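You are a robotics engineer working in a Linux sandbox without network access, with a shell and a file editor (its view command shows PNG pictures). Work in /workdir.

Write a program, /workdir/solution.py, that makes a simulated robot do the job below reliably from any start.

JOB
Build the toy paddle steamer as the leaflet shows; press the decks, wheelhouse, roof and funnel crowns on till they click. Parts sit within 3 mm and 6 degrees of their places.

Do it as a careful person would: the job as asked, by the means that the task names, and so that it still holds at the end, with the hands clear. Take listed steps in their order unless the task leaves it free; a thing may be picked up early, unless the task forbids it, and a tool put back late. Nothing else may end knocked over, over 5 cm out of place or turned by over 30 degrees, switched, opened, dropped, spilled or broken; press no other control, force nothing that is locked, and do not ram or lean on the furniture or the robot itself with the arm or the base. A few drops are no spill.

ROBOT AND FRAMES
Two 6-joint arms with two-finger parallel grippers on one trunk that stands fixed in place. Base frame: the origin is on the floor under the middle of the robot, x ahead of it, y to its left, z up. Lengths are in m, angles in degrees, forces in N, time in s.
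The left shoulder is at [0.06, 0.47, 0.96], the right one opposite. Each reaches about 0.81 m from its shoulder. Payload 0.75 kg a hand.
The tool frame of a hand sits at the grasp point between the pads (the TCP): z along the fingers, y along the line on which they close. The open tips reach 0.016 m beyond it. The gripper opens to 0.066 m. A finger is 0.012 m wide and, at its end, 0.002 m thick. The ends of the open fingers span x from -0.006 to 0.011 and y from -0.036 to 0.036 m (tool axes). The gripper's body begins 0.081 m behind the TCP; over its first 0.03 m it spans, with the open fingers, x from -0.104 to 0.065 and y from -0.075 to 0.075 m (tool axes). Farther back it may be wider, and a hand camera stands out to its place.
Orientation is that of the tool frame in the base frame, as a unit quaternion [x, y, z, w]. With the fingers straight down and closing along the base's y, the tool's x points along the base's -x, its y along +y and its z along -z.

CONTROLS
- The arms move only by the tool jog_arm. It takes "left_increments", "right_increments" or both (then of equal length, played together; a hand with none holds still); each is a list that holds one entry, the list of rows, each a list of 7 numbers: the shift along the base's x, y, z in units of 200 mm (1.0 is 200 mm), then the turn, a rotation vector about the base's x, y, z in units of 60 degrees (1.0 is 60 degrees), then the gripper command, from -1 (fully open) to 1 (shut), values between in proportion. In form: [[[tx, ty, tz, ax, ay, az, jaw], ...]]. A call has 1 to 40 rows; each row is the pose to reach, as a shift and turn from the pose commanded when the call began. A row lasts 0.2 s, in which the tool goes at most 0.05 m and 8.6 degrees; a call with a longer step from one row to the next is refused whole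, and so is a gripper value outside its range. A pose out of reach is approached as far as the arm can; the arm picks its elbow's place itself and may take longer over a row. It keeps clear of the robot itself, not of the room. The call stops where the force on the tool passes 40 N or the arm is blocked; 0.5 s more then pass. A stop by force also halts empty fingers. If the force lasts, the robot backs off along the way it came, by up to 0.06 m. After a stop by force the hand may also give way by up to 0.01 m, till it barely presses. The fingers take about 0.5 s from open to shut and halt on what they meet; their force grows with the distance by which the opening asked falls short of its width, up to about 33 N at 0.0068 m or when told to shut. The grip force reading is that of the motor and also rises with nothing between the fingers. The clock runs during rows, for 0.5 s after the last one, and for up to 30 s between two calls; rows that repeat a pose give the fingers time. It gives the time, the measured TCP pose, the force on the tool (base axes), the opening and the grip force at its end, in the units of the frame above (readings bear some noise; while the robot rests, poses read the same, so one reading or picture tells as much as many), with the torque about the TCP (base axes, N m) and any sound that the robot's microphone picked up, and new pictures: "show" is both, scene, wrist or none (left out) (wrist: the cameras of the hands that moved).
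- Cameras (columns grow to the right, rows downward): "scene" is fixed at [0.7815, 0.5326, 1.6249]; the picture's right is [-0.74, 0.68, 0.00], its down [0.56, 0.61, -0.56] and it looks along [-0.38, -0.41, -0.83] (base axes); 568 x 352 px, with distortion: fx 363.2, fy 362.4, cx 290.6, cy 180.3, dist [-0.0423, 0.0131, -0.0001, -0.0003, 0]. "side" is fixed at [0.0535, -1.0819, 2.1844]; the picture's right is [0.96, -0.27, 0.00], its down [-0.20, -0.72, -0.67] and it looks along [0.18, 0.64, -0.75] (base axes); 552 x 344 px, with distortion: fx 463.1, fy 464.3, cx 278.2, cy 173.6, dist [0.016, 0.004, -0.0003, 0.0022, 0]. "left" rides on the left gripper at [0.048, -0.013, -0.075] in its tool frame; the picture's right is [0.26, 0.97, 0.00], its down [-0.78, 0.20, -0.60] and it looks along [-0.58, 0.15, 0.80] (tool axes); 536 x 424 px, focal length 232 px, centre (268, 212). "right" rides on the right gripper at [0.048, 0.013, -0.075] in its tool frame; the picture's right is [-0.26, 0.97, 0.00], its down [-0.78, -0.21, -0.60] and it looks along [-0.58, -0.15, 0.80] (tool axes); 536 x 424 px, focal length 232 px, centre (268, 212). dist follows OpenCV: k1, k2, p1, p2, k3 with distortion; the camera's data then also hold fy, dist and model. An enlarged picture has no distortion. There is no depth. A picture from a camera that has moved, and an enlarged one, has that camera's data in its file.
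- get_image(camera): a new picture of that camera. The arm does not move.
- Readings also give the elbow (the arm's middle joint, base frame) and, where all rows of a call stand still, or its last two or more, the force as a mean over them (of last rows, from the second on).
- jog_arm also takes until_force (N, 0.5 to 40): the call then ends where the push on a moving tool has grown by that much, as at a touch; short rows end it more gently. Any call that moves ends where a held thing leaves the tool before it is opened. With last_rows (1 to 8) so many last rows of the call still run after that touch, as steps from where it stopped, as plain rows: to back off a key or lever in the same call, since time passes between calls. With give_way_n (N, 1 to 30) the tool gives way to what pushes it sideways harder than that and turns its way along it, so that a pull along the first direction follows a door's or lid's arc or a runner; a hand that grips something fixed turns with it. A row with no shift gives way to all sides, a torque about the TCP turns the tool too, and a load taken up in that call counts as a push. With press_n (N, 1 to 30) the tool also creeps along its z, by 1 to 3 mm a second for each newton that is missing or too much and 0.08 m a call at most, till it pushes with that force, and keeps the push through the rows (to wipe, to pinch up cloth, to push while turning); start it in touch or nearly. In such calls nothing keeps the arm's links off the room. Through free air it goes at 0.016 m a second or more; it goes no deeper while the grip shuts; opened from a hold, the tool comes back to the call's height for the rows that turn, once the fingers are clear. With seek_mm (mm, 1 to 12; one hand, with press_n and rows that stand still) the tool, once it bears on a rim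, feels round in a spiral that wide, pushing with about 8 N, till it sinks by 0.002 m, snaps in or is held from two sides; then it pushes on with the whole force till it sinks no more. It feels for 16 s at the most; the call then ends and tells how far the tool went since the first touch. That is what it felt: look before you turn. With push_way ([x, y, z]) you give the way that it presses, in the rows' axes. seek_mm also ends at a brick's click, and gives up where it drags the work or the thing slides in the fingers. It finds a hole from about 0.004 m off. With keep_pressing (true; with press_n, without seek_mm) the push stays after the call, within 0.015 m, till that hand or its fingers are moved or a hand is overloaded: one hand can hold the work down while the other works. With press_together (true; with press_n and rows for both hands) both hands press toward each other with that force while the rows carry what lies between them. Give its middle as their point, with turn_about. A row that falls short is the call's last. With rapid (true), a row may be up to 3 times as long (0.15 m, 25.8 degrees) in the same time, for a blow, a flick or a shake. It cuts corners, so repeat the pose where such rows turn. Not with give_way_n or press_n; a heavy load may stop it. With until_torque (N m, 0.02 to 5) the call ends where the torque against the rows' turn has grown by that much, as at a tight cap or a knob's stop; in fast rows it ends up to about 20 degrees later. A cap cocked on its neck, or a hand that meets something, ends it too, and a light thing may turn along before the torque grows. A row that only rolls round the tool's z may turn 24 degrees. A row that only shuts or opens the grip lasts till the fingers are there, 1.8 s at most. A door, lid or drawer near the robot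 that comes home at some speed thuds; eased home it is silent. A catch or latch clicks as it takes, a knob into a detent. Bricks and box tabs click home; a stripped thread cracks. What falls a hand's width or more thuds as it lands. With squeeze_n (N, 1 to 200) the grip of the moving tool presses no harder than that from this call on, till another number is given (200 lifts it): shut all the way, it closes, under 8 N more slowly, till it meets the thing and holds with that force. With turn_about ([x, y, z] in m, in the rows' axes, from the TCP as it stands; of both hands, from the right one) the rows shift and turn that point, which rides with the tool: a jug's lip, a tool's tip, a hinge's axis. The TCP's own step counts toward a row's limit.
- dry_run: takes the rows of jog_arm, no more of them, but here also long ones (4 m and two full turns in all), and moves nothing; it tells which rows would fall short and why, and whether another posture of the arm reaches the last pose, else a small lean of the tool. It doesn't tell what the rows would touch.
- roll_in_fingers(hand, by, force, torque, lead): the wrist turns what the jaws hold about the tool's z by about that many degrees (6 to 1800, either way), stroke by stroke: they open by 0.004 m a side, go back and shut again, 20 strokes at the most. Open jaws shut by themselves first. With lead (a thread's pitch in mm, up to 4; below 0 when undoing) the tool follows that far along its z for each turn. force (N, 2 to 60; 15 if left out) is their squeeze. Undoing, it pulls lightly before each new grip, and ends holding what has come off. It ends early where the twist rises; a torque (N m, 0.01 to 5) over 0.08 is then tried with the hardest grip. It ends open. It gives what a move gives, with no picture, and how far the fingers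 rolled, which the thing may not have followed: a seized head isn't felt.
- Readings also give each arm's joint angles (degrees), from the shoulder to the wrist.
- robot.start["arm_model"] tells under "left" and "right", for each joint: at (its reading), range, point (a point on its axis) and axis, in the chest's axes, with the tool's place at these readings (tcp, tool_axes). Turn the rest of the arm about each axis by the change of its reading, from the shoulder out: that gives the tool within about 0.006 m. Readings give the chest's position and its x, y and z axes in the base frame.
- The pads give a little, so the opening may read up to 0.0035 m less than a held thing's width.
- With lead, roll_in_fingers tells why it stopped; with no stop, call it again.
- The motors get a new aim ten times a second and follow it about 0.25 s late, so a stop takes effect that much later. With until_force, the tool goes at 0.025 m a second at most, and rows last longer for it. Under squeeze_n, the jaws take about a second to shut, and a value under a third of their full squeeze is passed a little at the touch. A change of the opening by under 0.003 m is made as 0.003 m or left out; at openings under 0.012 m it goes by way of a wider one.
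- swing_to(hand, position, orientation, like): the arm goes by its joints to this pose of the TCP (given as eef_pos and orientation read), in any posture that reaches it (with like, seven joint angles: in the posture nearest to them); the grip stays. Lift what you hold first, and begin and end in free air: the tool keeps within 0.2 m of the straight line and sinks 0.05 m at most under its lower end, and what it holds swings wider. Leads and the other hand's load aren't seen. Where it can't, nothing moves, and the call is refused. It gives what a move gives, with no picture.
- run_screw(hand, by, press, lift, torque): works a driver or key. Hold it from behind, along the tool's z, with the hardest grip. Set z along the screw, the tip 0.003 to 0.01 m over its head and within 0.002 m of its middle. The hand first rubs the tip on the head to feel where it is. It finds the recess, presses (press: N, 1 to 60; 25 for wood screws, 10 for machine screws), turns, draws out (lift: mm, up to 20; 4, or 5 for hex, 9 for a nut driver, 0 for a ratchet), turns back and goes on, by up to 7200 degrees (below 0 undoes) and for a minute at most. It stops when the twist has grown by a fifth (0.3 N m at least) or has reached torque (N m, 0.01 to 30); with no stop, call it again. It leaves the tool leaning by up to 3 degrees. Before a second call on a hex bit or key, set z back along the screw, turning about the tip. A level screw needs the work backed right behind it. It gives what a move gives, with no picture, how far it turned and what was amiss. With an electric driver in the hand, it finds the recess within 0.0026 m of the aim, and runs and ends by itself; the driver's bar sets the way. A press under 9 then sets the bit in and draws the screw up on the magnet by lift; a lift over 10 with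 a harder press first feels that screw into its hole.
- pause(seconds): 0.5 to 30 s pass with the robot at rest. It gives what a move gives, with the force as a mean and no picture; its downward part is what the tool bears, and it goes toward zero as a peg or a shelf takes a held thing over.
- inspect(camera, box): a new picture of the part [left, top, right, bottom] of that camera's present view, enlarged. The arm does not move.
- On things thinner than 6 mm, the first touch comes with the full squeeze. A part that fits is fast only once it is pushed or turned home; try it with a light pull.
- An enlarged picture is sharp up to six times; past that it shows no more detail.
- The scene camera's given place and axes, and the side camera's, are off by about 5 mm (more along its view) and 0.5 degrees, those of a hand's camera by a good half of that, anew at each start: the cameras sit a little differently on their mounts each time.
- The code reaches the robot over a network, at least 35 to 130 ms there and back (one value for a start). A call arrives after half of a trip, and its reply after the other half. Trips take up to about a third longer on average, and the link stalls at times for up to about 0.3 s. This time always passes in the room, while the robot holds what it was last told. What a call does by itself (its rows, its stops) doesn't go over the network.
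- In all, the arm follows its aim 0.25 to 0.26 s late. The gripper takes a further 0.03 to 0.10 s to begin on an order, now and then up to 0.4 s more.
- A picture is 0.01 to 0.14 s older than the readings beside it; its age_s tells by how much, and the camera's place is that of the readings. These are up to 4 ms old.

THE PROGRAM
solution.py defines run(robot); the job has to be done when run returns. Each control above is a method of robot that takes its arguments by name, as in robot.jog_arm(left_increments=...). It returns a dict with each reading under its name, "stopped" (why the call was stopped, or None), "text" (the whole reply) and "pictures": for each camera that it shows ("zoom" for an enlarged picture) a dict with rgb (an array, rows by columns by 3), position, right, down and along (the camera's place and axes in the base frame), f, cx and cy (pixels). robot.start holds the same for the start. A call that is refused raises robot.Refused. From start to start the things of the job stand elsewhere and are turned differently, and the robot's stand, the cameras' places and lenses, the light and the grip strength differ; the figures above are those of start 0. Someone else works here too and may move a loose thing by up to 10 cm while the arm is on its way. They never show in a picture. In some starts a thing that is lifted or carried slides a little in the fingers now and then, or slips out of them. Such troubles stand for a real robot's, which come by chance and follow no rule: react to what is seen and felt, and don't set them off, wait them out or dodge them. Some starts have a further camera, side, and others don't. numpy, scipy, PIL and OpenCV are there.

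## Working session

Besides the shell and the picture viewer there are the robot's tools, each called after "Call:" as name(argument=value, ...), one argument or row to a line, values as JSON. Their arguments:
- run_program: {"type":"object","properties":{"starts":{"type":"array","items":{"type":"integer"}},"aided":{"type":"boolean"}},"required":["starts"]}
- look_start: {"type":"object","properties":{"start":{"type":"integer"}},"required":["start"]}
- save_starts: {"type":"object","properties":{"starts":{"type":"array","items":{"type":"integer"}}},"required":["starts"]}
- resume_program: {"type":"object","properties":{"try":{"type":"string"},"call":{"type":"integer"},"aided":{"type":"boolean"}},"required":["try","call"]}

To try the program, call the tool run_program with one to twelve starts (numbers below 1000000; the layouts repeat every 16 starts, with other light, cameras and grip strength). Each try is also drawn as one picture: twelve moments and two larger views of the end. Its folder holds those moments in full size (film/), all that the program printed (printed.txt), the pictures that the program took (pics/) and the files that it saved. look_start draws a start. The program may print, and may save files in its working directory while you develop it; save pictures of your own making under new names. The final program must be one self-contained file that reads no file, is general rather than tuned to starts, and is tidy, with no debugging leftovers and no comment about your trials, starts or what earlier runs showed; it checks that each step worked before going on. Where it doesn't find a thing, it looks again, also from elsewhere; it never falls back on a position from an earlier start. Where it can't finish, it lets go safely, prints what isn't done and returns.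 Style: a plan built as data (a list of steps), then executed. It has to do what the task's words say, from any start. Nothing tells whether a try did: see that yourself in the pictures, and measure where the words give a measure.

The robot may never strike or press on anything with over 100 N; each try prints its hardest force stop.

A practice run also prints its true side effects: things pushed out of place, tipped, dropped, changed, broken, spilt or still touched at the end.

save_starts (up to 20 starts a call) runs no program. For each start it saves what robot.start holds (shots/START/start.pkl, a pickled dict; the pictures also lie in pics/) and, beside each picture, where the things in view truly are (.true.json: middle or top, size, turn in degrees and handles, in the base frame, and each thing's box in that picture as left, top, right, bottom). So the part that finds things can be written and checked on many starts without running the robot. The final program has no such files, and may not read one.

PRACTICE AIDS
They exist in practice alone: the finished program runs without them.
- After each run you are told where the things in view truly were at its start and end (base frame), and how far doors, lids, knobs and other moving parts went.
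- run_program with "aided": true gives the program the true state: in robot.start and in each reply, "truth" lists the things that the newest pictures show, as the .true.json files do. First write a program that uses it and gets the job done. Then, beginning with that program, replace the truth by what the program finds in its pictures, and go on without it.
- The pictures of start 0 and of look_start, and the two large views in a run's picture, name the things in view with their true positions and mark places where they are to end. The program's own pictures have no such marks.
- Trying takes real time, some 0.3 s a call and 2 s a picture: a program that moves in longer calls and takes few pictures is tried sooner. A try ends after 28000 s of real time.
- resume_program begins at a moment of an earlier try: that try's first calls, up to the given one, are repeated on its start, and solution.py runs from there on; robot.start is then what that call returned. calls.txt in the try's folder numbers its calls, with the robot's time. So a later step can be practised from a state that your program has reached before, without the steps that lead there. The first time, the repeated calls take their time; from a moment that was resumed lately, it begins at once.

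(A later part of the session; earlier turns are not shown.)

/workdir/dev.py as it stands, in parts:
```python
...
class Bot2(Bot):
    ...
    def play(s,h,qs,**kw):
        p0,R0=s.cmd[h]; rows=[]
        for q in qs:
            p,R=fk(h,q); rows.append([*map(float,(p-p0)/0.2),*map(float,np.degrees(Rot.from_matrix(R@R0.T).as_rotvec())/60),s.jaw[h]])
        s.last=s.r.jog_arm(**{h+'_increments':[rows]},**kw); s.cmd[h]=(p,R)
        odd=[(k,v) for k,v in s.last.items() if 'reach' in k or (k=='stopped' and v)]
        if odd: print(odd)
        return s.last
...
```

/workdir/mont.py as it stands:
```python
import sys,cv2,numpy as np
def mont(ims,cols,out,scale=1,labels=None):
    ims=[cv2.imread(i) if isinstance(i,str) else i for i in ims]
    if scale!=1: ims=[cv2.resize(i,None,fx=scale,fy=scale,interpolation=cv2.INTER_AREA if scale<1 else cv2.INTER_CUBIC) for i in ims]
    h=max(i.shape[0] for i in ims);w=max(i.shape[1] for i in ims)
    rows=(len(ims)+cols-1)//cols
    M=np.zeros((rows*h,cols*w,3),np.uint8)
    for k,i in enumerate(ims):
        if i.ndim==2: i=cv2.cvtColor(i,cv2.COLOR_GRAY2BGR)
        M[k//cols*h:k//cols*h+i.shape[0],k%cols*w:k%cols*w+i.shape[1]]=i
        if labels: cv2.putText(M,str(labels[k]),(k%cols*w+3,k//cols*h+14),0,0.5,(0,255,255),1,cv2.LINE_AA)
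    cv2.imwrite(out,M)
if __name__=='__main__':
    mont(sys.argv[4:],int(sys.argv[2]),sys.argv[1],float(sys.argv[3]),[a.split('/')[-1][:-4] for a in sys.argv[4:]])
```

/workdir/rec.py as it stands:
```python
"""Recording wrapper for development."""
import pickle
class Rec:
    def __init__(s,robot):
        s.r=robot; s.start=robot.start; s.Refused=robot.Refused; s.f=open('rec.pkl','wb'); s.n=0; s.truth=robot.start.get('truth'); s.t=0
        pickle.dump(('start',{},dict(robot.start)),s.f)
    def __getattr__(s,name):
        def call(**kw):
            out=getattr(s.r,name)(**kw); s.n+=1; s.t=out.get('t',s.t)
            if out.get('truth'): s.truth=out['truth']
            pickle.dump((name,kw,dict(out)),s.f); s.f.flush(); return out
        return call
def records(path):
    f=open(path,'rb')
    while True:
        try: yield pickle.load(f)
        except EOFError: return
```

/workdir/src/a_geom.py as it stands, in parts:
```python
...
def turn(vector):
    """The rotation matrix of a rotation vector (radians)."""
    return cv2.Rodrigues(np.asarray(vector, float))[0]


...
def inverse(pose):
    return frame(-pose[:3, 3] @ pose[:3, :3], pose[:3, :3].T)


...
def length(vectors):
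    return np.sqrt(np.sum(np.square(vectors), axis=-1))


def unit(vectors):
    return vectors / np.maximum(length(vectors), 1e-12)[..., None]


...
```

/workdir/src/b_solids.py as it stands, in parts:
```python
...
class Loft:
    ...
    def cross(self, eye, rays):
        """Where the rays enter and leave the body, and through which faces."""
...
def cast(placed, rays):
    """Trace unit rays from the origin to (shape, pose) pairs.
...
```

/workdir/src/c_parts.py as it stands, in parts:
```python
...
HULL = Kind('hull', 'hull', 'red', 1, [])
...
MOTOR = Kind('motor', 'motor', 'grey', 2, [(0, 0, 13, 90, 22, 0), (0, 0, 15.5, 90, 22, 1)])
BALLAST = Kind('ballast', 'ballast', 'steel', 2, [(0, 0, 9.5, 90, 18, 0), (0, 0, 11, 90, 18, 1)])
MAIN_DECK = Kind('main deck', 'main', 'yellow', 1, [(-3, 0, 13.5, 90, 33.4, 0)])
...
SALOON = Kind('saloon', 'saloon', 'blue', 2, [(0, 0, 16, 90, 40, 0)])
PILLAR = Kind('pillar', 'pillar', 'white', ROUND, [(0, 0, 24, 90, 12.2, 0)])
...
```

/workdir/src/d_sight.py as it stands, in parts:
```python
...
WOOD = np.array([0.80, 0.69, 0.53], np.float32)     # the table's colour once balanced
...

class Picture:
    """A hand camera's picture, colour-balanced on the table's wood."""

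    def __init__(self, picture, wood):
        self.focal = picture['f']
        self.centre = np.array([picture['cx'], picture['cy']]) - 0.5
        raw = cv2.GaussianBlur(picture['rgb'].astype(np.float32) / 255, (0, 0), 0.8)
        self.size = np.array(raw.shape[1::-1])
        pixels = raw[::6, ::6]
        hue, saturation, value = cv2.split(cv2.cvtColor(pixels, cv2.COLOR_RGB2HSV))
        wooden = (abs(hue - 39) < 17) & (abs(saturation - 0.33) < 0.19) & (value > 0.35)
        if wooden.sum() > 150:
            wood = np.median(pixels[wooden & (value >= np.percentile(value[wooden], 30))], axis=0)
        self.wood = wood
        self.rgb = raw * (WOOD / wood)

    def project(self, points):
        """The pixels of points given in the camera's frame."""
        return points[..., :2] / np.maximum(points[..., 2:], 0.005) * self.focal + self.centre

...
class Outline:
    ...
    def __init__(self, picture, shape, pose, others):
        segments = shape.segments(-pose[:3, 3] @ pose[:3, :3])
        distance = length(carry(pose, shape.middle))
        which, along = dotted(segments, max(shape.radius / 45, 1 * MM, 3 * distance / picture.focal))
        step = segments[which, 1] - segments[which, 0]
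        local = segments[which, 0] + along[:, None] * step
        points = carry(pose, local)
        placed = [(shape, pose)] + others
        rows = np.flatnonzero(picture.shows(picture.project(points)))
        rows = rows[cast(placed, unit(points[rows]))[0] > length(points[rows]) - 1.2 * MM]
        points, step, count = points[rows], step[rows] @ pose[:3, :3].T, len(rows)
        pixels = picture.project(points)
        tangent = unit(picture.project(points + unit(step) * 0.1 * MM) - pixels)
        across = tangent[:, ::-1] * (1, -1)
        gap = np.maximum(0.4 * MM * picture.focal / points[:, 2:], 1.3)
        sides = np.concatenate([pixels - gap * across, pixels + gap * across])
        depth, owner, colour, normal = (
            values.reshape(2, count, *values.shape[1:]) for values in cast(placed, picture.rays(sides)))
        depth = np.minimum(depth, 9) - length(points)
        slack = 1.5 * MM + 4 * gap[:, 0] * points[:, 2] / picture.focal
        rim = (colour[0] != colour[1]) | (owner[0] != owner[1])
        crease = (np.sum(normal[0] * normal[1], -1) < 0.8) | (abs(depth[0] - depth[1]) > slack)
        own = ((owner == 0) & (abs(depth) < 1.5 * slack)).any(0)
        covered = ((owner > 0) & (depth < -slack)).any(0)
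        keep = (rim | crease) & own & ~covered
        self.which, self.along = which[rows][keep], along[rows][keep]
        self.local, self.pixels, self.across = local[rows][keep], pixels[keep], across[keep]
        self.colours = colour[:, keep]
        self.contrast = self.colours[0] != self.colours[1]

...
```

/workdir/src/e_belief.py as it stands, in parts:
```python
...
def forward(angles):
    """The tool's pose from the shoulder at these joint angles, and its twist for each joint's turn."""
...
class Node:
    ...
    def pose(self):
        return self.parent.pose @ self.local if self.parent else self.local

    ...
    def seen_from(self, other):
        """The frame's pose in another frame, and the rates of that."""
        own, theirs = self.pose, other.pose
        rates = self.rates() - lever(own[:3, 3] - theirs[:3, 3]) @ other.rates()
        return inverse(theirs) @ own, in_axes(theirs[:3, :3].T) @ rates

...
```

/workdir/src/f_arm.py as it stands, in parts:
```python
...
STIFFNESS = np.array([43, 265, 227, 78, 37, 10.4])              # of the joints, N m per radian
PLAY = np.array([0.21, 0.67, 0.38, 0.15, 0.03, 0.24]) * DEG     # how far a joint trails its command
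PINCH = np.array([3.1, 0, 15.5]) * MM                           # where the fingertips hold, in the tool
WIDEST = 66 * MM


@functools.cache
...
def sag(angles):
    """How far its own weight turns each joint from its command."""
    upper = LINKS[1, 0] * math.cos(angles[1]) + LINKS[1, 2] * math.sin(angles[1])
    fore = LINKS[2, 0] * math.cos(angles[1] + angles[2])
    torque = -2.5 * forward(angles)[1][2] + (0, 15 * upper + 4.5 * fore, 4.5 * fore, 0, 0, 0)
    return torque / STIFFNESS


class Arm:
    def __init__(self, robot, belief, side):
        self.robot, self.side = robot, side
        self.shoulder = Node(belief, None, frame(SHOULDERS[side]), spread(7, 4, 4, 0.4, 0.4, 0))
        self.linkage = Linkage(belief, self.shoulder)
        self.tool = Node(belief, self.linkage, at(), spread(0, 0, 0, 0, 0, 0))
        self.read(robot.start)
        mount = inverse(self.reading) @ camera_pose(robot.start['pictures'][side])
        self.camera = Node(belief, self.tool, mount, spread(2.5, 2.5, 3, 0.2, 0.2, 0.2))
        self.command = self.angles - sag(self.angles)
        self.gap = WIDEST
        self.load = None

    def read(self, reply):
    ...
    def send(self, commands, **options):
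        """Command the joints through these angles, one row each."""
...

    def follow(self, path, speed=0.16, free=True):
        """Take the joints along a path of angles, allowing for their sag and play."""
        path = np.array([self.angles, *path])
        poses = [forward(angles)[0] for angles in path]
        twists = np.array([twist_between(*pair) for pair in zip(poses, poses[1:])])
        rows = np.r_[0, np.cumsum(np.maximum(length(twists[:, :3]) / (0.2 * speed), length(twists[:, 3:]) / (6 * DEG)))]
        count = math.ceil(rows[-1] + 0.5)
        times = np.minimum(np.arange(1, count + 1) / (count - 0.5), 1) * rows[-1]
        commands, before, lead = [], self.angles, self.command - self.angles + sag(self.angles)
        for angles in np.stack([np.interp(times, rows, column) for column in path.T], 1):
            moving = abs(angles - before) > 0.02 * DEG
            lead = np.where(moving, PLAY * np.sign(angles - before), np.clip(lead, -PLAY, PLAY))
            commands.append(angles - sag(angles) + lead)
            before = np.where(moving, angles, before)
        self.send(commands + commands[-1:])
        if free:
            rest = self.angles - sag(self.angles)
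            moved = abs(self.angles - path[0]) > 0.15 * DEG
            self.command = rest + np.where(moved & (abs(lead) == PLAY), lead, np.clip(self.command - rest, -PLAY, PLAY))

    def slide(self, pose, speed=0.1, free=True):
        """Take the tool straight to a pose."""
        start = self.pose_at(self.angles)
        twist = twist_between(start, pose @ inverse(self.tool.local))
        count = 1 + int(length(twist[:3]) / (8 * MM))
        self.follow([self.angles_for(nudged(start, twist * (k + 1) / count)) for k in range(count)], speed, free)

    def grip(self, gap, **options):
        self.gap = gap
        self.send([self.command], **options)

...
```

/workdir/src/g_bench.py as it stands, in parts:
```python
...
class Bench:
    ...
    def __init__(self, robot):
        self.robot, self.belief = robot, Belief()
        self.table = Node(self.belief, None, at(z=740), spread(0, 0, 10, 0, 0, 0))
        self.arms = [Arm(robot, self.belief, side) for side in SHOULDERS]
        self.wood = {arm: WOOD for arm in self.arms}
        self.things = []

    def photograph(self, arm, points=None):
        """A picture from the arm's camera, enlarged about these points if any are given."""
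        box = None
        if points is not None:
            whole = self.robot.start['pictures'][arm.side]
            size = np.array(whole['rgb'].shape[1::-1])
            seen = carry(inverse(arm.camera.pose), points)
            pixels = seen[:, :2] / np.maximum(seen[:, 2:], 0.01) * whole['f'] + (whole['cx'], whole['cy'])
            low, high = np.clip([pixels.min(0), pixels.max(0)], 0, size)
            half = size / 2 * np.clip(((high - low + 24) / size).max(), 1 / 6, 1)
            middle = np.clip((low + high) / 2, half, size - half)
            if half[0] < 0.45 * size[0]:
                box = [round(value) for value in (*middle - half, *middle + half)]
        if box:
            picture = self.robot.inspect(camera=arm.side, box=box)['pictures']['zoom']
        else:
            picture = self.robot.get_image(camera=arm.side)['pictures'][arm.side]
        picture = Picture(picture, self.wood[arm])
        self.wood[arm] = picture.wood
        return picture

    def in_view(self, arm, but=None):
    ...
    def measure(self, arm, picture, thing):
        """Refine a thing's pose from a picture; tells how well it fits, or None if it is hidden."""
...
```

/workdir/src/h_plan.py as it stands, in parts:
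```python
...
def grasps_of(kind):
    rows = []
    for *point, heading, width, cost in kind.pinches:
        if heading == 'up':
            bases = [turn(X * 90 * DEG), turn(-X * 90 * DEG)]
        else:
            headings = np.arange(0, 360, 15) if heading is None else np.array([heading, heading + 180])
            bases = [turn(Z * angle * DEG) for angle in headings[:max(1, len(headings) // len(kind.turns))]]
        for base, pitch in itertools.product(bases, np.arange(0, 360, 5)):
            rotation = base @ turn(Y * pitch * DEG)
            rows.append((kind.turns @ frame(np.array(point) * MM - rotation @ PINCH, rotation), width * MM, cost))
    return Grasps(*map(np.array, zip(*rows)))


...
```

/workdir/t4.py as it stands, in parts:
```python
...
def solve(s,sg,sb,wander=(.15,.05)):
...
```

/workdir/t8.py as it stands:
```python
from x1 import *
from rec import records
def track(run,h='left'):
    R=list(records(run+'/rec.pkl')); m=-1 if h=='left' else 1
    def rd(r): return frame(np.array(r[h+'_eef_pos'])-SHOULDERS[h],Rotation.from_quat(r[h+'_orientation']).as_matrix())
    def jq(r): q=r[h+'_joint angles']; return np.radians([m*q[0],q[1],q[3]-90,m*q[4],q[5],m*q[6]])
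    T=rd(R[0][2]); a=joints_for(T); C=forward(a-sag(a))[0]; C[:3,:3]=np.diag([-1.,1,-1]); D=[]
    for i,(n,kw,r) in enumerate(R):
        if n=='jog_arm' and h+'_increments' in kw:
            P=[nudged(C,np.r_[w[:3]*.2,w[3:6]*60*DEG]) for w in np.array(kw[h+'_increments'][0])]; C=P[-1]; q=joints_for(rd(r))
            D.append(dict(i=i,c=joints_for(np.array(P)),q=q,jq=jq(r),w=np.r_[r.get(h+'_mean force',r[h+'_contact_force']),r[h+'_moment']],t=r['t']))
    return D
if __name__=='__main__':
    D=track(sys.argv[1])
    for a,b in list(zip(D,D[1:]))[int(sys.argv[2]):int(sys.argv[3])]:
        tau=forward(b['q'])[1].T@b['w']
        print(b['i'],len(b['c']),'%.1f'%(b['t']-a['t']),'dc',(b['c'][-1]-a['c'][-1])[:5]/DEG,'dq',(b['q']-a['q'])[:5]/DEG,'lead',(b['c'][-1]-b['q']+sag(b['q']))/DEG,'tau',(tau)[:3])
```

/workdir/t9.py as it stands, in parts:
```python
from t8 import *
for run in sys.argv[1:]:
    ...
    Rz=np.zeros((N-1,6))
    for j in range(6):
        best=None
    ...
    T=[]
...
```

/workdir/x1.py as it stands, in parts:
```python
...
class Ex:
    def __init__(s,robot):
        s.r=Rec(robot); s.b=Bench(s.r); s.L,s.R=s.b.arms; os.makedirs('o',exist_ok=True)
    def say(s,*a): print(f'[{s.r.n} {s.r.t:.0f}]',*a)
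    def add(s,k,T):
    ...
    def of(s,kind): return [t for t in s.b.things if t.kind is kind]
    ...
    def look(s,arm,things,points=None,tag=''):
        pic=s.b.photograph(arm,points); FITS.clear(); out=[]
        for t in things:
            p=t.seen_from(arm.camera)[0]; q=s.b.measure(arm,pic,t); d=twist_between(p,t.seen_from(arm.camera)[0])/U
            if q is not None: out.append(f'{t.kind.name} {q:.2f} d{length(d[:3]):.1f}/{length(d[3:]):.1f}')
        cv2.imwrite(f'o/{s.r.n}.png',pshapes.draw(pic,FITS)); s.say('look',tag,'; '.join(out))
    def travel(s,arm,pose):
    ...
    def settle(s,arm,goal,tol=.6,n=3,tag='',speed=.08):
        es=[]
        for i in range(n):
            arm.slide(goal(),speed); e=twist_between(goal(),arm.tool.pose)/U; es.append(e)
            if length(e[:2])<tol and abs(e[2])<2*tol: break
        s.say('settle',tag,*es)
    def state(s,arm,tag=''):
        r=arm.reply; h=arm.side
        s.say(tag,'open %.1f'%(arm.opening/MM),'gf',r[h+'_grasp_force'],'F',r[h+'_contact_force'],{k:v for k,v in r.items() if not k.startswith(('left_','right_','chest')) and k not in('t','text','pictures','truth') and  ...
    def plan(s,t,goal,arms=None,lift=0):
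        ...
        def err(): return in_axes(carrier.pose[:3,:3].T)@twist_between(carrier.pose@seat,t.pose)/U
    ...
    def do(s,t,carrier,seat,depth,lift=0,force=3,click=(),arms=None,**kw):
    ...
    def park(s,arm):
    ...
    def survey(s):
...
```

```bash
cd /workdir && python t9.py runs/023_start7; python t8.py runs/023_start7 62 86
```

```text
0 res 0.05 play 0.28 [0.02 0.2  0.29 0.44]
1 res 0.11 play 0.84 [ 0.41 -0.1   0.02  0.53]
2 res 0.19 play 0.56 [0.11 0.74 0.44 0.02]
3 res 0.13 play 0.08 [ 0.17  0.05 -0.07  0.17]
4 res 0.21 play 0.28 [-0.4  -0.94 -0.58 -0.1 ]
5 res 0.20 play 0.32 [0.08 0.32 0.47 0.56]
by pose [array([0.56, 0.41, 0.75]), array([0.44, 0.42, 1.05]), array([0.6 , 0.35, 1.24]), array([0.4 , 0.37, 0.6 ])]
by strat [0.38 0.41 0.52] [0.39 0.49 0.55] [0.37 0.36 0.65] [0.52 0.37 0.84] [0.68 0.4  1.29] [0.51 0.31 0.7 ]
[[ 1.   -0.03  0.04 -0.47 -0.08  0.4 ]
 [-0.03  1.   -0.5  -0.05  0.54  0.01]
 [ 0.04 -0.5   1.   -0.01 -0.83  0.02]
 [-0.47 -0.05 -0.01  1.    0.01 -0.57]
 [-0.08  0.54 -0.83  0.01  1.   -0.06]
 [ 0.4   0.01  0.02 -0.57 -0.06  1.  ]]
65 3 1.1 dc [-0.11  0.49  0.7  -0.63 -1.  ] dq [-0.    0.25  0.99 -0.58 -1.15] lead [-0.57  1.09 -0.32 -0.05  0.78 -0.59] tau [-0.2  -1.18 -0.82]
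66 5 1.6 dc [-0.26 -0.17 -1.15  0.59  1.4 ] dq [-0.3  -0.04 -1.46  0.45  1.68] lead [-0.53  0.96 -0.01  0.09  0.5  -0.27] tau [-0.03 -1.11 -0.83]
67 2 1.0 dc [ 0.61  0.39  1.18 -0.49 -1.53] dq [ 0.02  0.22  1.53 -0.13 -1.81] lead [ 0.06  1.14 -0.36 -0.27  0.77  0.38] tau [ 0.1  -0.75 -0.58]
68 6 1.7 dc [ 0.16 -0.28 -1.33  0.21  1.57] dq [ 0.17 -0.15 -1.48 -0.12  1.66] lead [ 0.05  1.   -0.21  0.06  0.69 -0.68] tau [ 0.3  -0.39 -0.02]
69 2 1.0 dc [ 0.    0.32  1.13  0.05 -1.38] dq [-0.    0.62  0.8   0.06 -1.19] lead [ 0.06  0.71  0.11  0.04  0.5  -0.55] tau [-0.59 -0.38 -0.07]
70 7 2.0 dc [ 0.08 -0.98 -0.23 -0.06  0.91] dq [ 0.09 -1.07  0.19 -0.2   0.59] lead [ 0.04  0.79 -0.3   0.19  0.82 -1.17] tau [ 0.03 -0.62 -0.48]
71 3 1.1 dc [-0.49  0.62  0.14  0.2  -0.78] dq [ 0.04  0.34  0.27  0.24 -0.85] lead [-0.48  1.06 -0.44  0.15  0.9  -0.82] tau [-0.39 -1.08 -0.57]
72 4 1.4 dc [-0.24 -0.46 -0.32 -0.01  1.01] dq [-0.18  0.02 -0.38  0.11  1.05] lead [-0.54  0.59 -0.38  0.03  0.85 -0.34] tau [-0.18 -0.24 -0.65]
73 4 1.4 dc [ 0.48  0.74  0.25 -0.31 -0.97] dq [-0.04  0.41  0.13  0.07 -0.48] lead [-0.03  0.92 -0.25 -0.35  0.36  0.42] tau [-0.14 -0.11  0.22]
74 6 1.8 dc [ 0.18 -0.33 -1.11  0.01  0.91] dq [ 0.1  -0.36 -1.16 -0.48  0.61] lead [ 0.05  0.96 -0.2   0.14  0.68 -0.76] tau [-0.8  -0.79 -0.75]
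75 3 1.1 dc [-0.    0.21  1.29  0.25 -1.09] dq [-0.01  0.11  1.45  0.4  -1.33] lead [ 0.06  1.07 -0.37 -0.01  0.91 -0.61] tau [-0.04 -0.69 -0.74]
76 6 1.8 dc [-0.01 -0.59 -0.43 -0.16  1.19] dq [ 0.   -0.48 -0.81 -0.33  1.69] lead [ 0.05  0.95  0.02  0.16  0.41 -0.74] tau [-0.09 -1.   -0.55]
77 3 1.2 dc [ 0.    0.59  0.62  0.19 -1.45] dq [-0.04  0.84  0.18  0.23 -1.06] lead [ 0.09  0.71  0.46  0.12  0.03 -0.72] tau [-0.52 -0.13 -0.23]
78 5 1.6 dc [ 0.13 -0.82 -0.05 -0.11  0.68] dq [ 0.14 -1.27  0.86 -0.12 -0.27] lead [ 0.08  1.14 -0.44  0.12  0.98 -0.79] tau [-0.37 -0.98 -0.74]
79 2 0.9 dc [-0.5   1.02 -1.2   0.07 -0.09] dq [ 0.01  1.26 -0.75  0.26  0.25] lead [-0.43  0.92 -0.89 -0.07  0.63 -0.44] tau [-0.28  0.6   1.4 ]
80 6 1.8 dc [-0.23 -0.44 -0.07 -0.17  1.02] dq [-0.13 -0.39 -0.89 -0.48  0.99] lead [-0.53  0.87 -0.07  0.24  0.67 -1.22] tau [ 0.53 -0.4  -0.06]
81 2 1.0 dc [ 0.45  0.15  1.26  0.28 -1.36] dq [ 0.01  0.02  1.54  0.55 -1.53] lead [-0.09  0.99 -0.36 -0.03  0.83 -0.75] tau [-0.19 -0.06  0.1 ]
82 7 1.9 dc [-0.02 -0.22 -1.2  -0.27  1.43] dq [-0.03 -0.17 -1.26 -0.27  1.36] lead [-0.07  0.94 -0.3  -0.04  0.91 -0.92] tau [0.25 0.08 0.24]
83 3 1.2 dc [ 0.05  0.3   0.96 -0.   -1.19] dq [ 0.04  0.34  0.91 -0.12 -1.09] lead [-0.06  0.9  -0.24  0.08  0.81 -0.61] tau [ 0.14 -0.38 -0.18]
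84 4 1.4 dc [ 0.09 -0.38 -0.88  0.06  1.17] dq [-0.    0.08 -1.28  0.02  1.62] lead [ 0.03  0.44  0.16  0.12  0.35 -0.17] tau [-0.39 -0.68 -0.86]
85 4 1.3 dc [ 0.01 -0.99  1.33  0.11 -1.72] dq [-0.07 -0.09  1.74  0.34 -2.02] lead [ 0.12 -0.46 -0.25 -0.11  0.67 -0.13] tau [ 0.   -0.19 -1.08]
86 6 1.8 dc [-0.54  0.85 -1.13 -0.18  1.48] dq [ 0.05 -0.59 -1.23 -0.22  1.46] lead [-0.48  0.98 -0.14 -0.07  0.69 -0.63] tau [-0.5  -0.49 -0.23]
87 3 1.2 dc [ 0.45  0.56  0.82 -0.01 -1.14] dq [-0.06  0.61  0.8   0.23 -1.14] lead [ 0.04  0.93 -0.12 -0.31  0.68 -0.35] tau [ 0.14 -0.74 -0.47]
88 6 1.8 dc [ 0.22 -0.48 -0.75 -0.09  1.17] dq [ 0.1  -0.54 -0.64 -0.25  1.02] lead [ 0.16  0.99 -0.23 -0.15  0.84 -0.23] tau [ 0.02 -1.08 -0.95]
```

```bash
cd /workdir && cat > t10.py <<'EOF'
from t8 import *
D=track(sys.argv[1]); N=len(D); ok=(np.arange(1,N)%61)>1
for b in D: b['s']=sag(b['q']); b['J']=forward(b['q'])[1]
def sim(tp,tr,w,lam,gain,sub,reset,minit=0):
    e=np.zeros(6); out=[]; prev=D[0]['c'][-1]; off=np.zeros(6)
    for b in D[1:]:
        W=np.r_[1,1,1,w,w,w]; J=b['J']; Jw=J*W[:,None]; M=np.eye(6)-gain*Jw.T@np.linalg.solve(Jw@Jw.T+lam**2*np.eye(6),Jw); A=[]
        if reset: off=off-e; e=e*0
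        for c in b['c']:
            for k in range(sub):
                e=e+(c-prev)/sub
                for it in range(30):
                    t=J@e
                    if it>=minit and t[:3]@t[:3]<tp**2 and t[3:]@t[3:]<tr**2: break
                    e=M@e
            A.append(c-e+off); prev=c
        out.append(np.array(A))
    return out
def score(A,full=False):
    # j4 and j3 have next to no friction
    r=np.array([b['q']-b['s']-a[-1] for a,b in zip(A,D[1:])]); d=np.diff(r,axis=0)[ok[1:]]
    return d[:,4].std()/DEG/1.414
rng=np.random.default_rng(0); res=[]
for i in range(1500):
    p=(rng.choice([.0005,.001,.0015,.002]),rng.choice([.003,.005,.0087,.01,.015,.02]),rng.choice([.1,.2,.3,.5,1]),rng.choice([.01,.02,.03,.05,.08,.1,.15]),rng.choice([1,1,1,.7,.5]),rng.choice([1,2,2,4]),rng.choice([0,1]),rng.choice([0,0,1]))
    res.append((score(sim(*p)),p))
res.sort(); print(score(sim(1e-6,1e-6,1,.001,1,1,0)))
for r in res[:12]: print('%.3f'%r[0],np.array(r[1])*[1e3,1e3,1,1,1,1,1,1])
EOF
time python t10.py runs/023_start7
```

```text
0.19702846842836663
0.191 [ 1.   10.    0.5   0.02  0.7   2.    0.    0.  ]
0.192 [1.   3.   0.5  0.02 0.5  4.   0.   0.  ]
0.192 [1.5  5.   0.3  0.03 0.5  1.   0.   0.  ]
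0.192 [1.   8.7  1.   0.03 0.7  2.   0.   0.  ]
0.192 [ 1.   15.    1.    0.03  0.7   2.    0.    0.  ]
0.192 [ 2.   10.    0.3   0.03  1.    2.    0.    0.  ]
0.192 [1.   8.7  1.   0.03 0.5  4.   0.   0.  ]
0.192 [1.   8.7  1.   0.02 0.5  4.   0.   0.  ]
0.193 [ 1.   10.    1.    0.01  0.5   4.    0.    0.  ]
0.193 [0.5  8.7  0.1  0.02 0.7  4.   0.   0.  ]
0.193 [ 2.   15.    0.5   0.01  1.    4.    0.    0.  ]
0.193 [ 2.   10.    0.2   0.01  1.    4.    0.    0.  ]
real	0m41.396s
user	0m41.355s
sys	0m0.024s
```

```bash
cd /workdir && python - <<'EOF'
s=open('/workdir/src/f_arm.py').read()
s=s.replace('''PLAY = np.array([0.21, 0.67, 0.38, 0.15, 0.03, 0.24]) * DEG     # how far a joint trails its command
''','''PLAY = np.array([0.26, 0.78, 0.48, 0.08, 0.15, 0.28]) * DEG     # how far a joint trails its command
JITTER = np.array([0.06, 0.12, 0.18, 0.13, 0.2, 0.2]) * DEG     # and how much that scatters
''')
s=s.replace('''        self.gap = WIDEST
''','''        self.play = PLAY.copy()
        self.servo_doubt = np.array([np.diag([play, play / 4]) ** 2 for play in PLAY])
        self.gap = WIDEST
''')
i=s.index("        commands, before, lead ="); j=s.index("    def slide(")
s=s[:i]+'''        commands, before = [], self.angles
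        lean = np.clip((self.command - self.angles + sag(self.angles)) / self.play, -0.99, 0.99)
        for angles in np.stack([np.interp(times, rows, column) for column in path.T], 1):
            moving = abs(angles - before) > JITTER / 2
            lean, before = np.where(moving, np.sign(angles - before), lean), np.where(moving, angles, before)
            commands.append(angles - sag(angles) + lean * self.play)
        self.send(commands + commands[-1:], **options)
        if free:
            self.learn_servo(lean, length(path[-1] - path[0]))

    def learn_servo(self, lean, travel):
        """From where a free move ended, correct each joint's supposed command and its play."""
        lead = self.command - self.angles + sag(self.angles)
        lean = np.where((abs(lean) < 1) & (abs(lead) > self.play), np.sign(lead), lean)
        self.servo_doubt[:, 0, 0] += JITTER ** 2 * min(0.15 + travel / (10 * DEG), 4)
        for joint in np.flatnonzero(abs(lean) == 1):
            shared = self.servo_doubt[joint] @ (1, lean[joint])
            gain = shared / (shared @ (1, lean[joint]) + JITTER[joint] ** 2)
            miss = lead[joint] - lean[joint] * self.play[joint]
            self.command[joint] -= gain[0] * miss
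            self.play[joint] = np.clip(self.play[joint] + gain[1] * miss, PLAY[joint] / 2, PLAY[joint] * 1.6)
            self.servo_doubt[joint] -= np.outer(gain, shared)

'''+s[j:]
s=s.replace("def follow(self, path, speed=0.16, free=True):","def follow(self, path, speed=0.16, free=True, **options):")
s=s.replace("for k in range(count)], speed, free)","for k in range(count)],\n                    speed, free, **STEADY)")
s=s.replace("self.send([self.command], **options)","self.send([self.command], **STEADY, **options)")
s=s.replace("WIDEST = 66 * MM\n","WIDEST = 66 * MM\nSTEADY = dict(give_way_n=30)                                    # the arm tracks small steps best this way\n")
open('/workdir/src/f_arm.py','w').write(s)

s=open('/workdir/src/h_plan.py').read()
s=s.replace("turn(Z * angle * DEG) for angle in headings","turn(Z * (angle - 90) * DEG) for angle in headings")
open('/workdir/src/h_plan.py','w').write(s)

s=open('/workdir/src/d_sight.py').read()
s=s.replace('''        rows = rows[cast(placed, unit(points[rows]))[0] > length(points[rows]) - 1.2 * MM]
        points, step, count = points[rows], step[rows] @ pose[:3, :3].T, len(rows)
''','''        step = unit(step) @ pose[:3, :3].T
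        grazing = 1 / np.maximum(length(np.cross(step, unit(points))), 0.25)
        rows = rows[cast(placed, unit(points[rows]))[0] > length(points[rows]) - 1.3 * MM * grazing[rows]]
        points, step, count = points[rows], step[rows], len(rows)
''').replace("points + unit(step) * 0.1 * MM","points + step * 0.1 * MM")
s=s.replace("slack = 1.5 * MM + 4 * gap[:, 0] * points[:, 2] / picture.focal","slack = (1.5 * MM + 4 * gap[:, 0] * points[:, 2] / picture.focal) * grazing[rows]")
i=s.index("        pixels = raw[::6, ::6]"); j=s.index("    def project(")
s=s[:i]+'''        self.rgb = raw * (WOOD / wood)

'''+s[j:]
s=s.replace('''class Picture:''','''def wood_colour(picture):
    """The colour that the table has in a picture which shows much of it."""
    pixels = picture['rgb'][::4, ::4].astype(np.float32) / 255
    hue, saturation, value = cv2.split(cv2.cvtColor(pixels, cv2.COLOR_RGB2HSV))
    wooden = (abs(hue - 39) < 17) & (abs(saturation - 0.33) < 0.19) & (value > 0.35)
    return np.median(pixels[wooden & (value >= np.percentile(value[wooden], 30))], axis=0)


class Picture:''')
open('/workdir/src/d_sight.py','w').write(s)
s=open('/workdir/src/g_bench.py').read()
s=s.replace('''        picture = Picture(picture, self.wood[arm])
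        self.wood[arm] = picture.wood
        return picture
''','''        if arm not in self.wood:
            self.wood[arm] = wood_colour(picture)
        return Picture(picture, self.wood[arm])
''').replace("self.wood = {arm: WOOD for arm in self.arms}","self.wood = {}")
open('/workdir/src/g_bench.py','w').write(s)
s=open('/workdir/x1.py').read()
s=s.replace("('left_','right_','chest')","('left_','right_','chest','left joints','right joints')")
s=s.replace("        cv2.imwrite(f'o/","        pickle.dump((s.r.n,tag,arm.side,s.b.wood[arm],arm.opening,inverse(arm.camera.local),arm.camera.pose,[(t.kind.name,t.seen_from(arm.camera)[0],Q.get(t)) for t in s.b.things]),s.lab); s.lab.flush()\n        cv2.imwrite(f'o/")
s=s.replace("FITS.clear(); out=[]","FITS.clear(); out=[]; Q={}").replace("q=s.b.measure(arm,pic,t);","q=Q[t]=s.b.measure(arm,pic,t);").replace("os.makedirs('o',exist_ok=True)","os.makedirs('o',exist_ok=True); s.lab=open('lab.pkl','wb')")
s=s.replace("def say(s,*a): print(f'[{s.r.n} {s.r.t:.0f}]',*a)","def say(s,*a): print(f'[{s.r.n}]',*a,file=open('log.txt','a'))")
s=s.replace("s.say('settle',tag,*es)","s.say('settle',tag,*[e[:3].round(1) for e in es])").replace("err())","err().round(1))")
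open('/workdir/x1.py','w').write(s)
EOF
cat > solution.py <<'EOF'
import sys; sys.path.insert(0,'/workdir')
from x1 import *
def run(robot):
    e=Ex(robot); e.survey(); hull=e.of(HULL)[0]; main=e.of(MAIN_DECK)[0]; A=[e.L]
    e.do(e.of(MOTOR)[0],hull,at(-52.7,0,4),7.2,arms=A)
    e.do(e.of(BALLAST)[0],hull,at(30.2,0,4),7.2,lift=3,force=0,arms=A)
    e.do(main,hull,at(-4.2,0,28),8,click=(6,10,14,18,22,26),arms=A)
    e.do(e.of(SALOON)[0],main,at(-5,0,8),9.4,arms=A)
    for t,(x,y) in zip(e.of(PILLAR),((54,19),(54,-19),(-64,19),(-64,-19))): e.do(t,main,at(x,y,.7),7.3,arms=A)
    e.park(e.L)
EOF
```

```text
(no output)
```

Call:
run_program(
  starts=[7],
  aided=true,
)

```text
start 7: the program ran to its end; ended at 205 s after 172 calls; force stops 1, the hardest at 44 N; side effects: none; picture: runs/024_start7/film.png
truly, at the start (base frame, m): boat hull middle [0.467, 0.041, 0.758], turned -91.0 degrees; ballast bar middle [0.54, 0.149, 0.741], turned 88.0 degrees; clockwork motor middle [0.31, 0.111, 0.744], turned -151.0 degrees; paddle wheel middle [0.37, -0.023, 0.758], turned -74.0 degrees; deck pillar middle [0.421, 0.4, 0.754], turned -17.0 degrees; deck pillar middle [0.395, 0.156, 0.754], turned -79.0 degrees; deck pillar middle [0.256, 0.369, 0.754], turned 18.0 degrees; deck pillar middle [0.554, 0.069, 0.754], turned 136.0 degrees; boat funnel middle [0.364, 0.045, 0.756], turned 171.0 degrees; boat funnel middle [0.555, 0.006, 0.756], turned 166.0 degrees; boat saloon middle [0.442, 0.327, 0.747], turned -88.0 degrees; boat mast middle [0.372, 0.383, 0.785], turned -90.0 degrees; boat flag middle [0.294, 0.368, 0.743], turned 72.0 degrees; life ring middle [0.373, 0.253, 0.763], turned -90.0 degrees; main deck middle [0.514, 0.385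, 0.743], turned 98.0 degrees; funnel crown middle [0.553, -0.429, 0.741], turned -112.0 degrees
truly, at the end (base frame, m): boat hull middle [0.486, 0.325, 0.758], turned 89.0 degrees; ballast bar middle [0.487, 0.358, 0.745], turned -91.0 degrees; clockwork motor middle [0.485, 0.269, 0.75], turned 89.0 degrees; paddle wheel middle [0.37, -0.023, 0.758], turned -74.0 degrees; deck pillar middle [0.416, 0.411, 0.74], turned -121.0 degrees; deck pillar middle [0.256, 0.369, 0.754], turned 18.0 degrees; deck pillar middle [0.543, 0.017, 0.74], turned 114.0 degrees; boat funnel middle [0.364, 0.045, 0.756], turned 171.0 degrees; boat funnel middle [0.583, 0.017, 0.745], turned 118.0 degrees; boat saloon middle [0.417, 0.32, 0.747], turned -87.0 degrees; boat mast middle [0.372, 0.383, 0.785], turned -90.0 degrees; boat flag middle [0.294, 0.368, 0.743], turned 72.0 degrees; life ring middle [0.373, 0.253, 0.763], turned -90.0 degrees; main deck middle [0.553, 0.15, 0.743], turned -75.0 degrees; funnel crown middle [0.553, -0.429, 0.741], turned -112.0 degrees; funnel crown middle [0.356, -0.297, 0.741], turned -151.0 degrees
```

```bash
cd /workdir && tail -n +9 runs/024_start7/log.txt | head -120
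```

```text
[23] plan motor left 0.5+1.5 (0.5 1.5) tilt 5 0.038 0.032
[25] look hover motor 0.82 d1.8/0.3
[26] settle over [-0.  -0.3 -0.1]
[27] settle at [ 0.4 -0.4  0. ]
[28] look at motor 0.86 d0.3/0.1
[29] grip open 20.8 gf 33.4 F [-2.0, 2.0, 0.3] {}
[30] lift open 20.8 gf 33.1 F [-0.4, 0.6, -2.6] {}
[31] look held motor 0.93 d0.5/0.3
[31] inhand [-0.15 -0.11 -0.27  0.18 -0.11  0.04]
[33] look wide hull 0.65 d0.4/0.2; motor 0.68 d0.3/0.3
[35] settle over [ 2.4 -0.8  2.7] [-1.6  0.8 -0.6]
[36] look over hull 0.67 d0.5/0.1; motor 0.73 d0.2/0.2
[39] settle mouth [-0.4 -1.  -0.4] [-0.  -0.9 -0.4] [-0.3 -0.2 -1.6]
[39] err [ 0.3 -0.2  7.6  0.2 -0.  -0.2]
[40] in open 20.8 gf 33.1 F [-4.2, 4.1, 5.9] {}
[40] err [ 3.1  2.7  7.5  0.5 -0.8  0.2]
[41] push open 20.8 gf 32.9 F [-2.8, 2.4, 1.8] {}
[41] err [ 2.2  1.4  7.5  0.2 -0.5  0.2]
[42] look in hull 0.65 d0.5/0.1; motor 0.70 d0.0/0.1
[42] err [ 2.   1.5  7.2  0.2 -0.3  0.3]
[43] err [ 1.5  1.5  7.6  0.1 -0.2  0.3]
[46] look after hull 0.66 d0.3/0.1; motor 0.66 d2.9/2.1
[46] ERR motor [ 2.1  0.9  4.9  2.  -1.2  0.1]
[46] plan ballast left 0.9+2.9 (0.9 2.9) tilt 10 0.034 0.028
[48] look hover ballast 0.99 d1.1/1.0
[50] settle over [ 2.3 -2.3  3.2] [ 0.4 -2.   0.8]
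[51] settle at [ 0.1 -0.5  0.7]
[52] look at ballast 0.98 d0.3/0.1
[53] grip open 17.2 gf 32.8 F [-0.8, -0.4, 1.7] {}
[54] lift open 17.2 gf 33.3 F [0.7, 0.6, -2.6] {}
[55] look held ballast 0.94 d0.4/0.4
[55] inhand [-0.25  0.07  0.54  0.02  0.02 -0.19]
[57] look wide hull 0.70 d0.7/0.2; ballast 0.91 d0.6/0.5
[59] settle over [ 1.6  1.6 -1.1] [0.3 0.5 0.4]
[60] look over hull 0.72 d0.2/0.1; ballast 0.92 d0.1/0.4
[62] settle mouth [ 0.6 -0.9  0.1] [-0.3 -0.1  0.5]
[62] err [ 0.1 -0.3  9.7 -0.1 -0.  -0.1]
[63] in open 17.2 gf 33.2 F [0.9, -1.0, 0.3] {}
[63] err [ 0.8  0.5  4.3  0.3 -0.4  0.2]
[64] look in hull 0.72 d1.5/0.0; ballast 0.97 d0.1/0.5
[64] err [-0.7  0.3  4.1  0.2  0.1  0.2]
[65] err [-0.9 -0.3  1.2  0.   0.2 -0. ]
[68] look after hull 0.71 d1.0/0.1; ballast 0.97 d0.9/0.4
[68] ERR ballast [-0.3 -0.3  1.8  0.2  0.5  0.1]
[68] plan main deck left 0.5+0.9 (0.5 0.9) tilt 5 0.049 0.049
[70] look hover main deck 0.85 d1.6/0.3
[71] settle over [ 0.3 -0.6  0.6]
[74] settle at [-1.5  1.  -1.4] [-0.6  0.4 -0.8] [ 1.2 -0.1  1. ]
[75] look at main deck 0.82 d0.3/0.1
[76] grip open 32.2 gf 32.8 F [3.3, -1.0, 0.6] {}
[77] lift open 32.2 gf 32.9 F [0.0, -0.2, -1.7] {}
[78] look held main deck 0.82 d1.5/0.4
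[78] inhand [-0.33  0.03  0.72 -0.54  0.15 -0.01]
[80] look wide hull 0.58 d1.4/0.2; main deck 0.07 d0.0/0.0
[82] settle over [ 6.2 16.   4.2] [0.5 2.6 0.6]
[83] look over hull 0.78 d0.1/0.1; main deck 0.08 d0.0/0.0
[86] settle mouth [1.2 1.  0.7] [0.  1.  0.2] [ 0.4 -0.4  0.2]
[86] err [ 0.5  0.4 10.2 -0.  -0.   0.1]
[87] in open 0.0 gf 25.0 F [-0.3, 0.0, 1.4] {}
[87] err [ 0.2  0.8  0.1  0.4 -0.1  0.2]
[88] push open 0.0 gf 24.4 F [-1.7, 2.2, 0.4] {}
[88] err [-1.4 -0.7 -2.  -0.   0.3 -0.1]
[89] look in hull 0.81 d0.1/0.1; main deck 0.09 d0.0/0.0
[89] err [-1.3 -0.8 -2.1 -0.   0.2  0. ]
[90] push 6 open 0.0 gf 24.9 F [-1.4, 1.9, 1.0] {}
[90] err [-2.1 -0.6 -3.  -0.   0.4  0.1]
[91] push 10 open 0.0 gf 25.0 F [0.6, -0.4, 1.3] {}
[91] err [ -5.5  -4.  -12.6  -0.8   1.2   0.1]
[92] push 14 open 0.0 gf 24.6 F [1.3, 0.0, 0.8] {}
[92] err [-10.7  -8.8 -24.1  -1.8   2.3  -0.1]
[93] push 18 open 0.0 gf 25.7 F [2.6, -2.1, 10.6] {}
[93] err [-15.1 -12.5 -35.8  -2.5   3.1  -0. ]
[94] push 22 open 0.0 gf 25.5 F [0.1, -0.5, 18.1] {}
[94] err [-15.1 -12.3 -35.9  -2.4   3.2  -0. ]
[95] push 26 open 0.0 gf 24.7 F [-1.3, 0.8, 22.8] {}
[95] err [-15.1 -12.3 -35.9  -2.4   3.2  -0. ]
[96] err [-15.1 -12.2 -35.6  -2.4   3.2  -0. ]
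[99] look after hull 0.20 d0.0/0.0; main deck 0.32 d0.0/0.0
[99] ERR main deck [-15.1 -12.2 -35.6  -2.4   3.2  -0. ]
[99] plan saloon left 0.5+5.7 (0.5 5.7) tilt 5 0.056 0.056
[101] look hover saloon 0.05 d0.0/0.0
[103] settle over [ 2.6 -5.2 10.7] [ 4.3 -5.5 11.1]
[106] settle at [ 8.6 -7.9 25.2] [ 9.1 -8.2 25. ] [ 9.  -7.2 21.5]
[107] look at saloon 0.08 d0.0/0.0
[108] grip open 0.0 gf 25.7 F [-3.3, -0.5, 18.6] {'stops so far': '1, the hardest at 44 N'}
[109] lift open 0.0 gf 25.9 F [0.0, -0.3, -2.6] {'stops so far': '1, the hardest at 44 N'}
[110] look held saloon 0.07 d0.0/0.0
[110] inhand [ 5.78  5.93 15.8   1.67 -0.64 -0.49]
[112] look wide hull 0.02 d0.0/0.0; main deck 0.06 d0.0/0.0; saloon 0.01 d0.0/0.0
[114] settle over [ 2.   1.8 -0.7] [-0.8 -0.9  0.4]
[115] look over hull 0.01 d0.0/0.0; main deck 0.04 d0.0/0.0; saloon 0.01 d0.0/0.0
[118] settle mouth [ 0.4  1.3 -1.9] [-0.8  0.3 -1. ] [ 1.  -1.7  2.7]
[118] err [ 0.9  0.7 14.2  0.3 -0.   0.1]
[119] in open 0.0 gf 25.8 F [-0.5, -0.1, 0.4] {'stops so far': '1, the hardest at 44 N'}
[119] err [-0.3  0.7 -0.1  0.1 -0.   0.1]
[120] push open 0.0 gf 25.8 F [-3.4, 2.5, -0.5] {'stops so far': '1, the hardest at 44 N'}
[120] err [-1.5 -0.5 -2.7 -0.   0.3  0.1]
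[121] look in hull 0.01 d0.0/0.0; main deck 0.07 d0.0/0.0; saloon 0.01 d0.0/0.0
[121] err [-1.5 -0.5 -2.7 -0.   0.3  0.1]
[122] err [-2.   0.1 -1.8 -0.   0.3 -0.1]
[125] look after hull 0.02 d0.0/0.0; main deck 0.06 d0.0/0.0; saloon 0.01 d0.0/0.0
[125] ERR saloon [-2.   0.1 -1.8 -0.   0.3 -0.1]
[125] plan pillar left inf+inf (0.1 inf) tilt 180 0.0 0.0
[125] NO PLAN
[125] plan pillar left 0.5+2.0 (0.1 1.7) tilt 15 0.028 0.022
[127] look hover pillar 0.94 d0.9/0.1
[129] settle over [-1.6 -0.1 -2.7] [-0.3  0.6  1.1]
[132] settle at [-1.3  0.4 -2.3] [-0.5 -0.6  1. ] [-0.1  0.5 -1.4]
[133] look at pillar 0.62 d0.2/0.0
[134] grip open 10.6 gf 32.7 F [-2.4, 1.0, 0.4] {'stops so far': '1, the hardest at 44 N'}
[135] lift open 10.6 gf 33.1 F [-0.3, 0.0, -2.2] {'stops so far': '1, the hardest at 44 N'}
[136] look held pillar 0.69 d0.5/0.9
[136] inhand [-1.15  0.42 -1.82  0.16 -1.03 -0.16]
[138] look wide hull 0.05 d0.0/0.0; main deck 0.04 d0.0/0.0; pillar 0.36 d0.0/0.0
[140] settle over [ 2.1 -1.2  2.9] [ 0.7 -1.4  1.8]
[141] look over hull 0.03 d0.0/0.0; main deck 0.06 d0.0/0.0; pillar 0.37 d0.0/0.0
[143] settle mouth [ 0.7 -0.2  0.2] [-0.2  0.4 -0.2]
[143] err [-1.  -0.9  9.1 -0.3  0.1  0.1]
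[144] in open 10.6 gf 33.2 F [-1.0, 1.2, 8.8] {'stops so far': '1, the hardest at 44 N'}
[144] err [ 2.4  2.2  9.3  0.6 -0.6  0.2]
```

```bash
cd /workdir && cat > txt.py <<'EOF'
import sys; from rec import records
for i,(n,kw,r) in enumerate(records(sys.argv[1]+'/rec.pkl')):
    d={k:v for k,v in r.items() if not k.startswith(('left_','right_','chest','left joints','right joints')) and k not in('t','text','pictures','truth','arm_model','stops so far') and v}
    if d or (len(sys.argv)>2 and i in eval(sys.argv[2])): print(i,n,r.get('t'),r.get('left_opening'),r.get('right_opening'),d)
EOF
python txt.py runs/024_start7 "(79,97,98,100)"; cd runs/024_start7/o; python ../../../mont.py /workdir/v/a.png 3 .8 36.png 42.png 46.png 68.png 78.png 80.png 89.png 99.png 101.png
```

```text
79 jog_arm 92.3 0.0 0.066 {'stopped': 'stopped in row 26 (left hand): the held thing left the tool; the commanded pose is now the measured one', 'stopped in row 26 (left hand)': 'the held thing left the tool; the commanded pose is now the measured one'}
97 jog_arm 116.0 0.0294 0.066 {}
98 jog_arm 117.4 0.0304 0.066 {}
100 jog_arm 125.2 0.031 0.066 {}
104 jog_arm 128.7 0.0312 0.066 {'stopped': 'stopped in row 3 (left hand): the force on the tool passed its limit at 44 N (the readings are from after the stop); the commanded pose is now the measured one', 'stopped in row 3 (left hand)': 'the force on the tool passed its limit at 44 N (the readings are from after the stop); the commanded pose is now the measured one'}
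```

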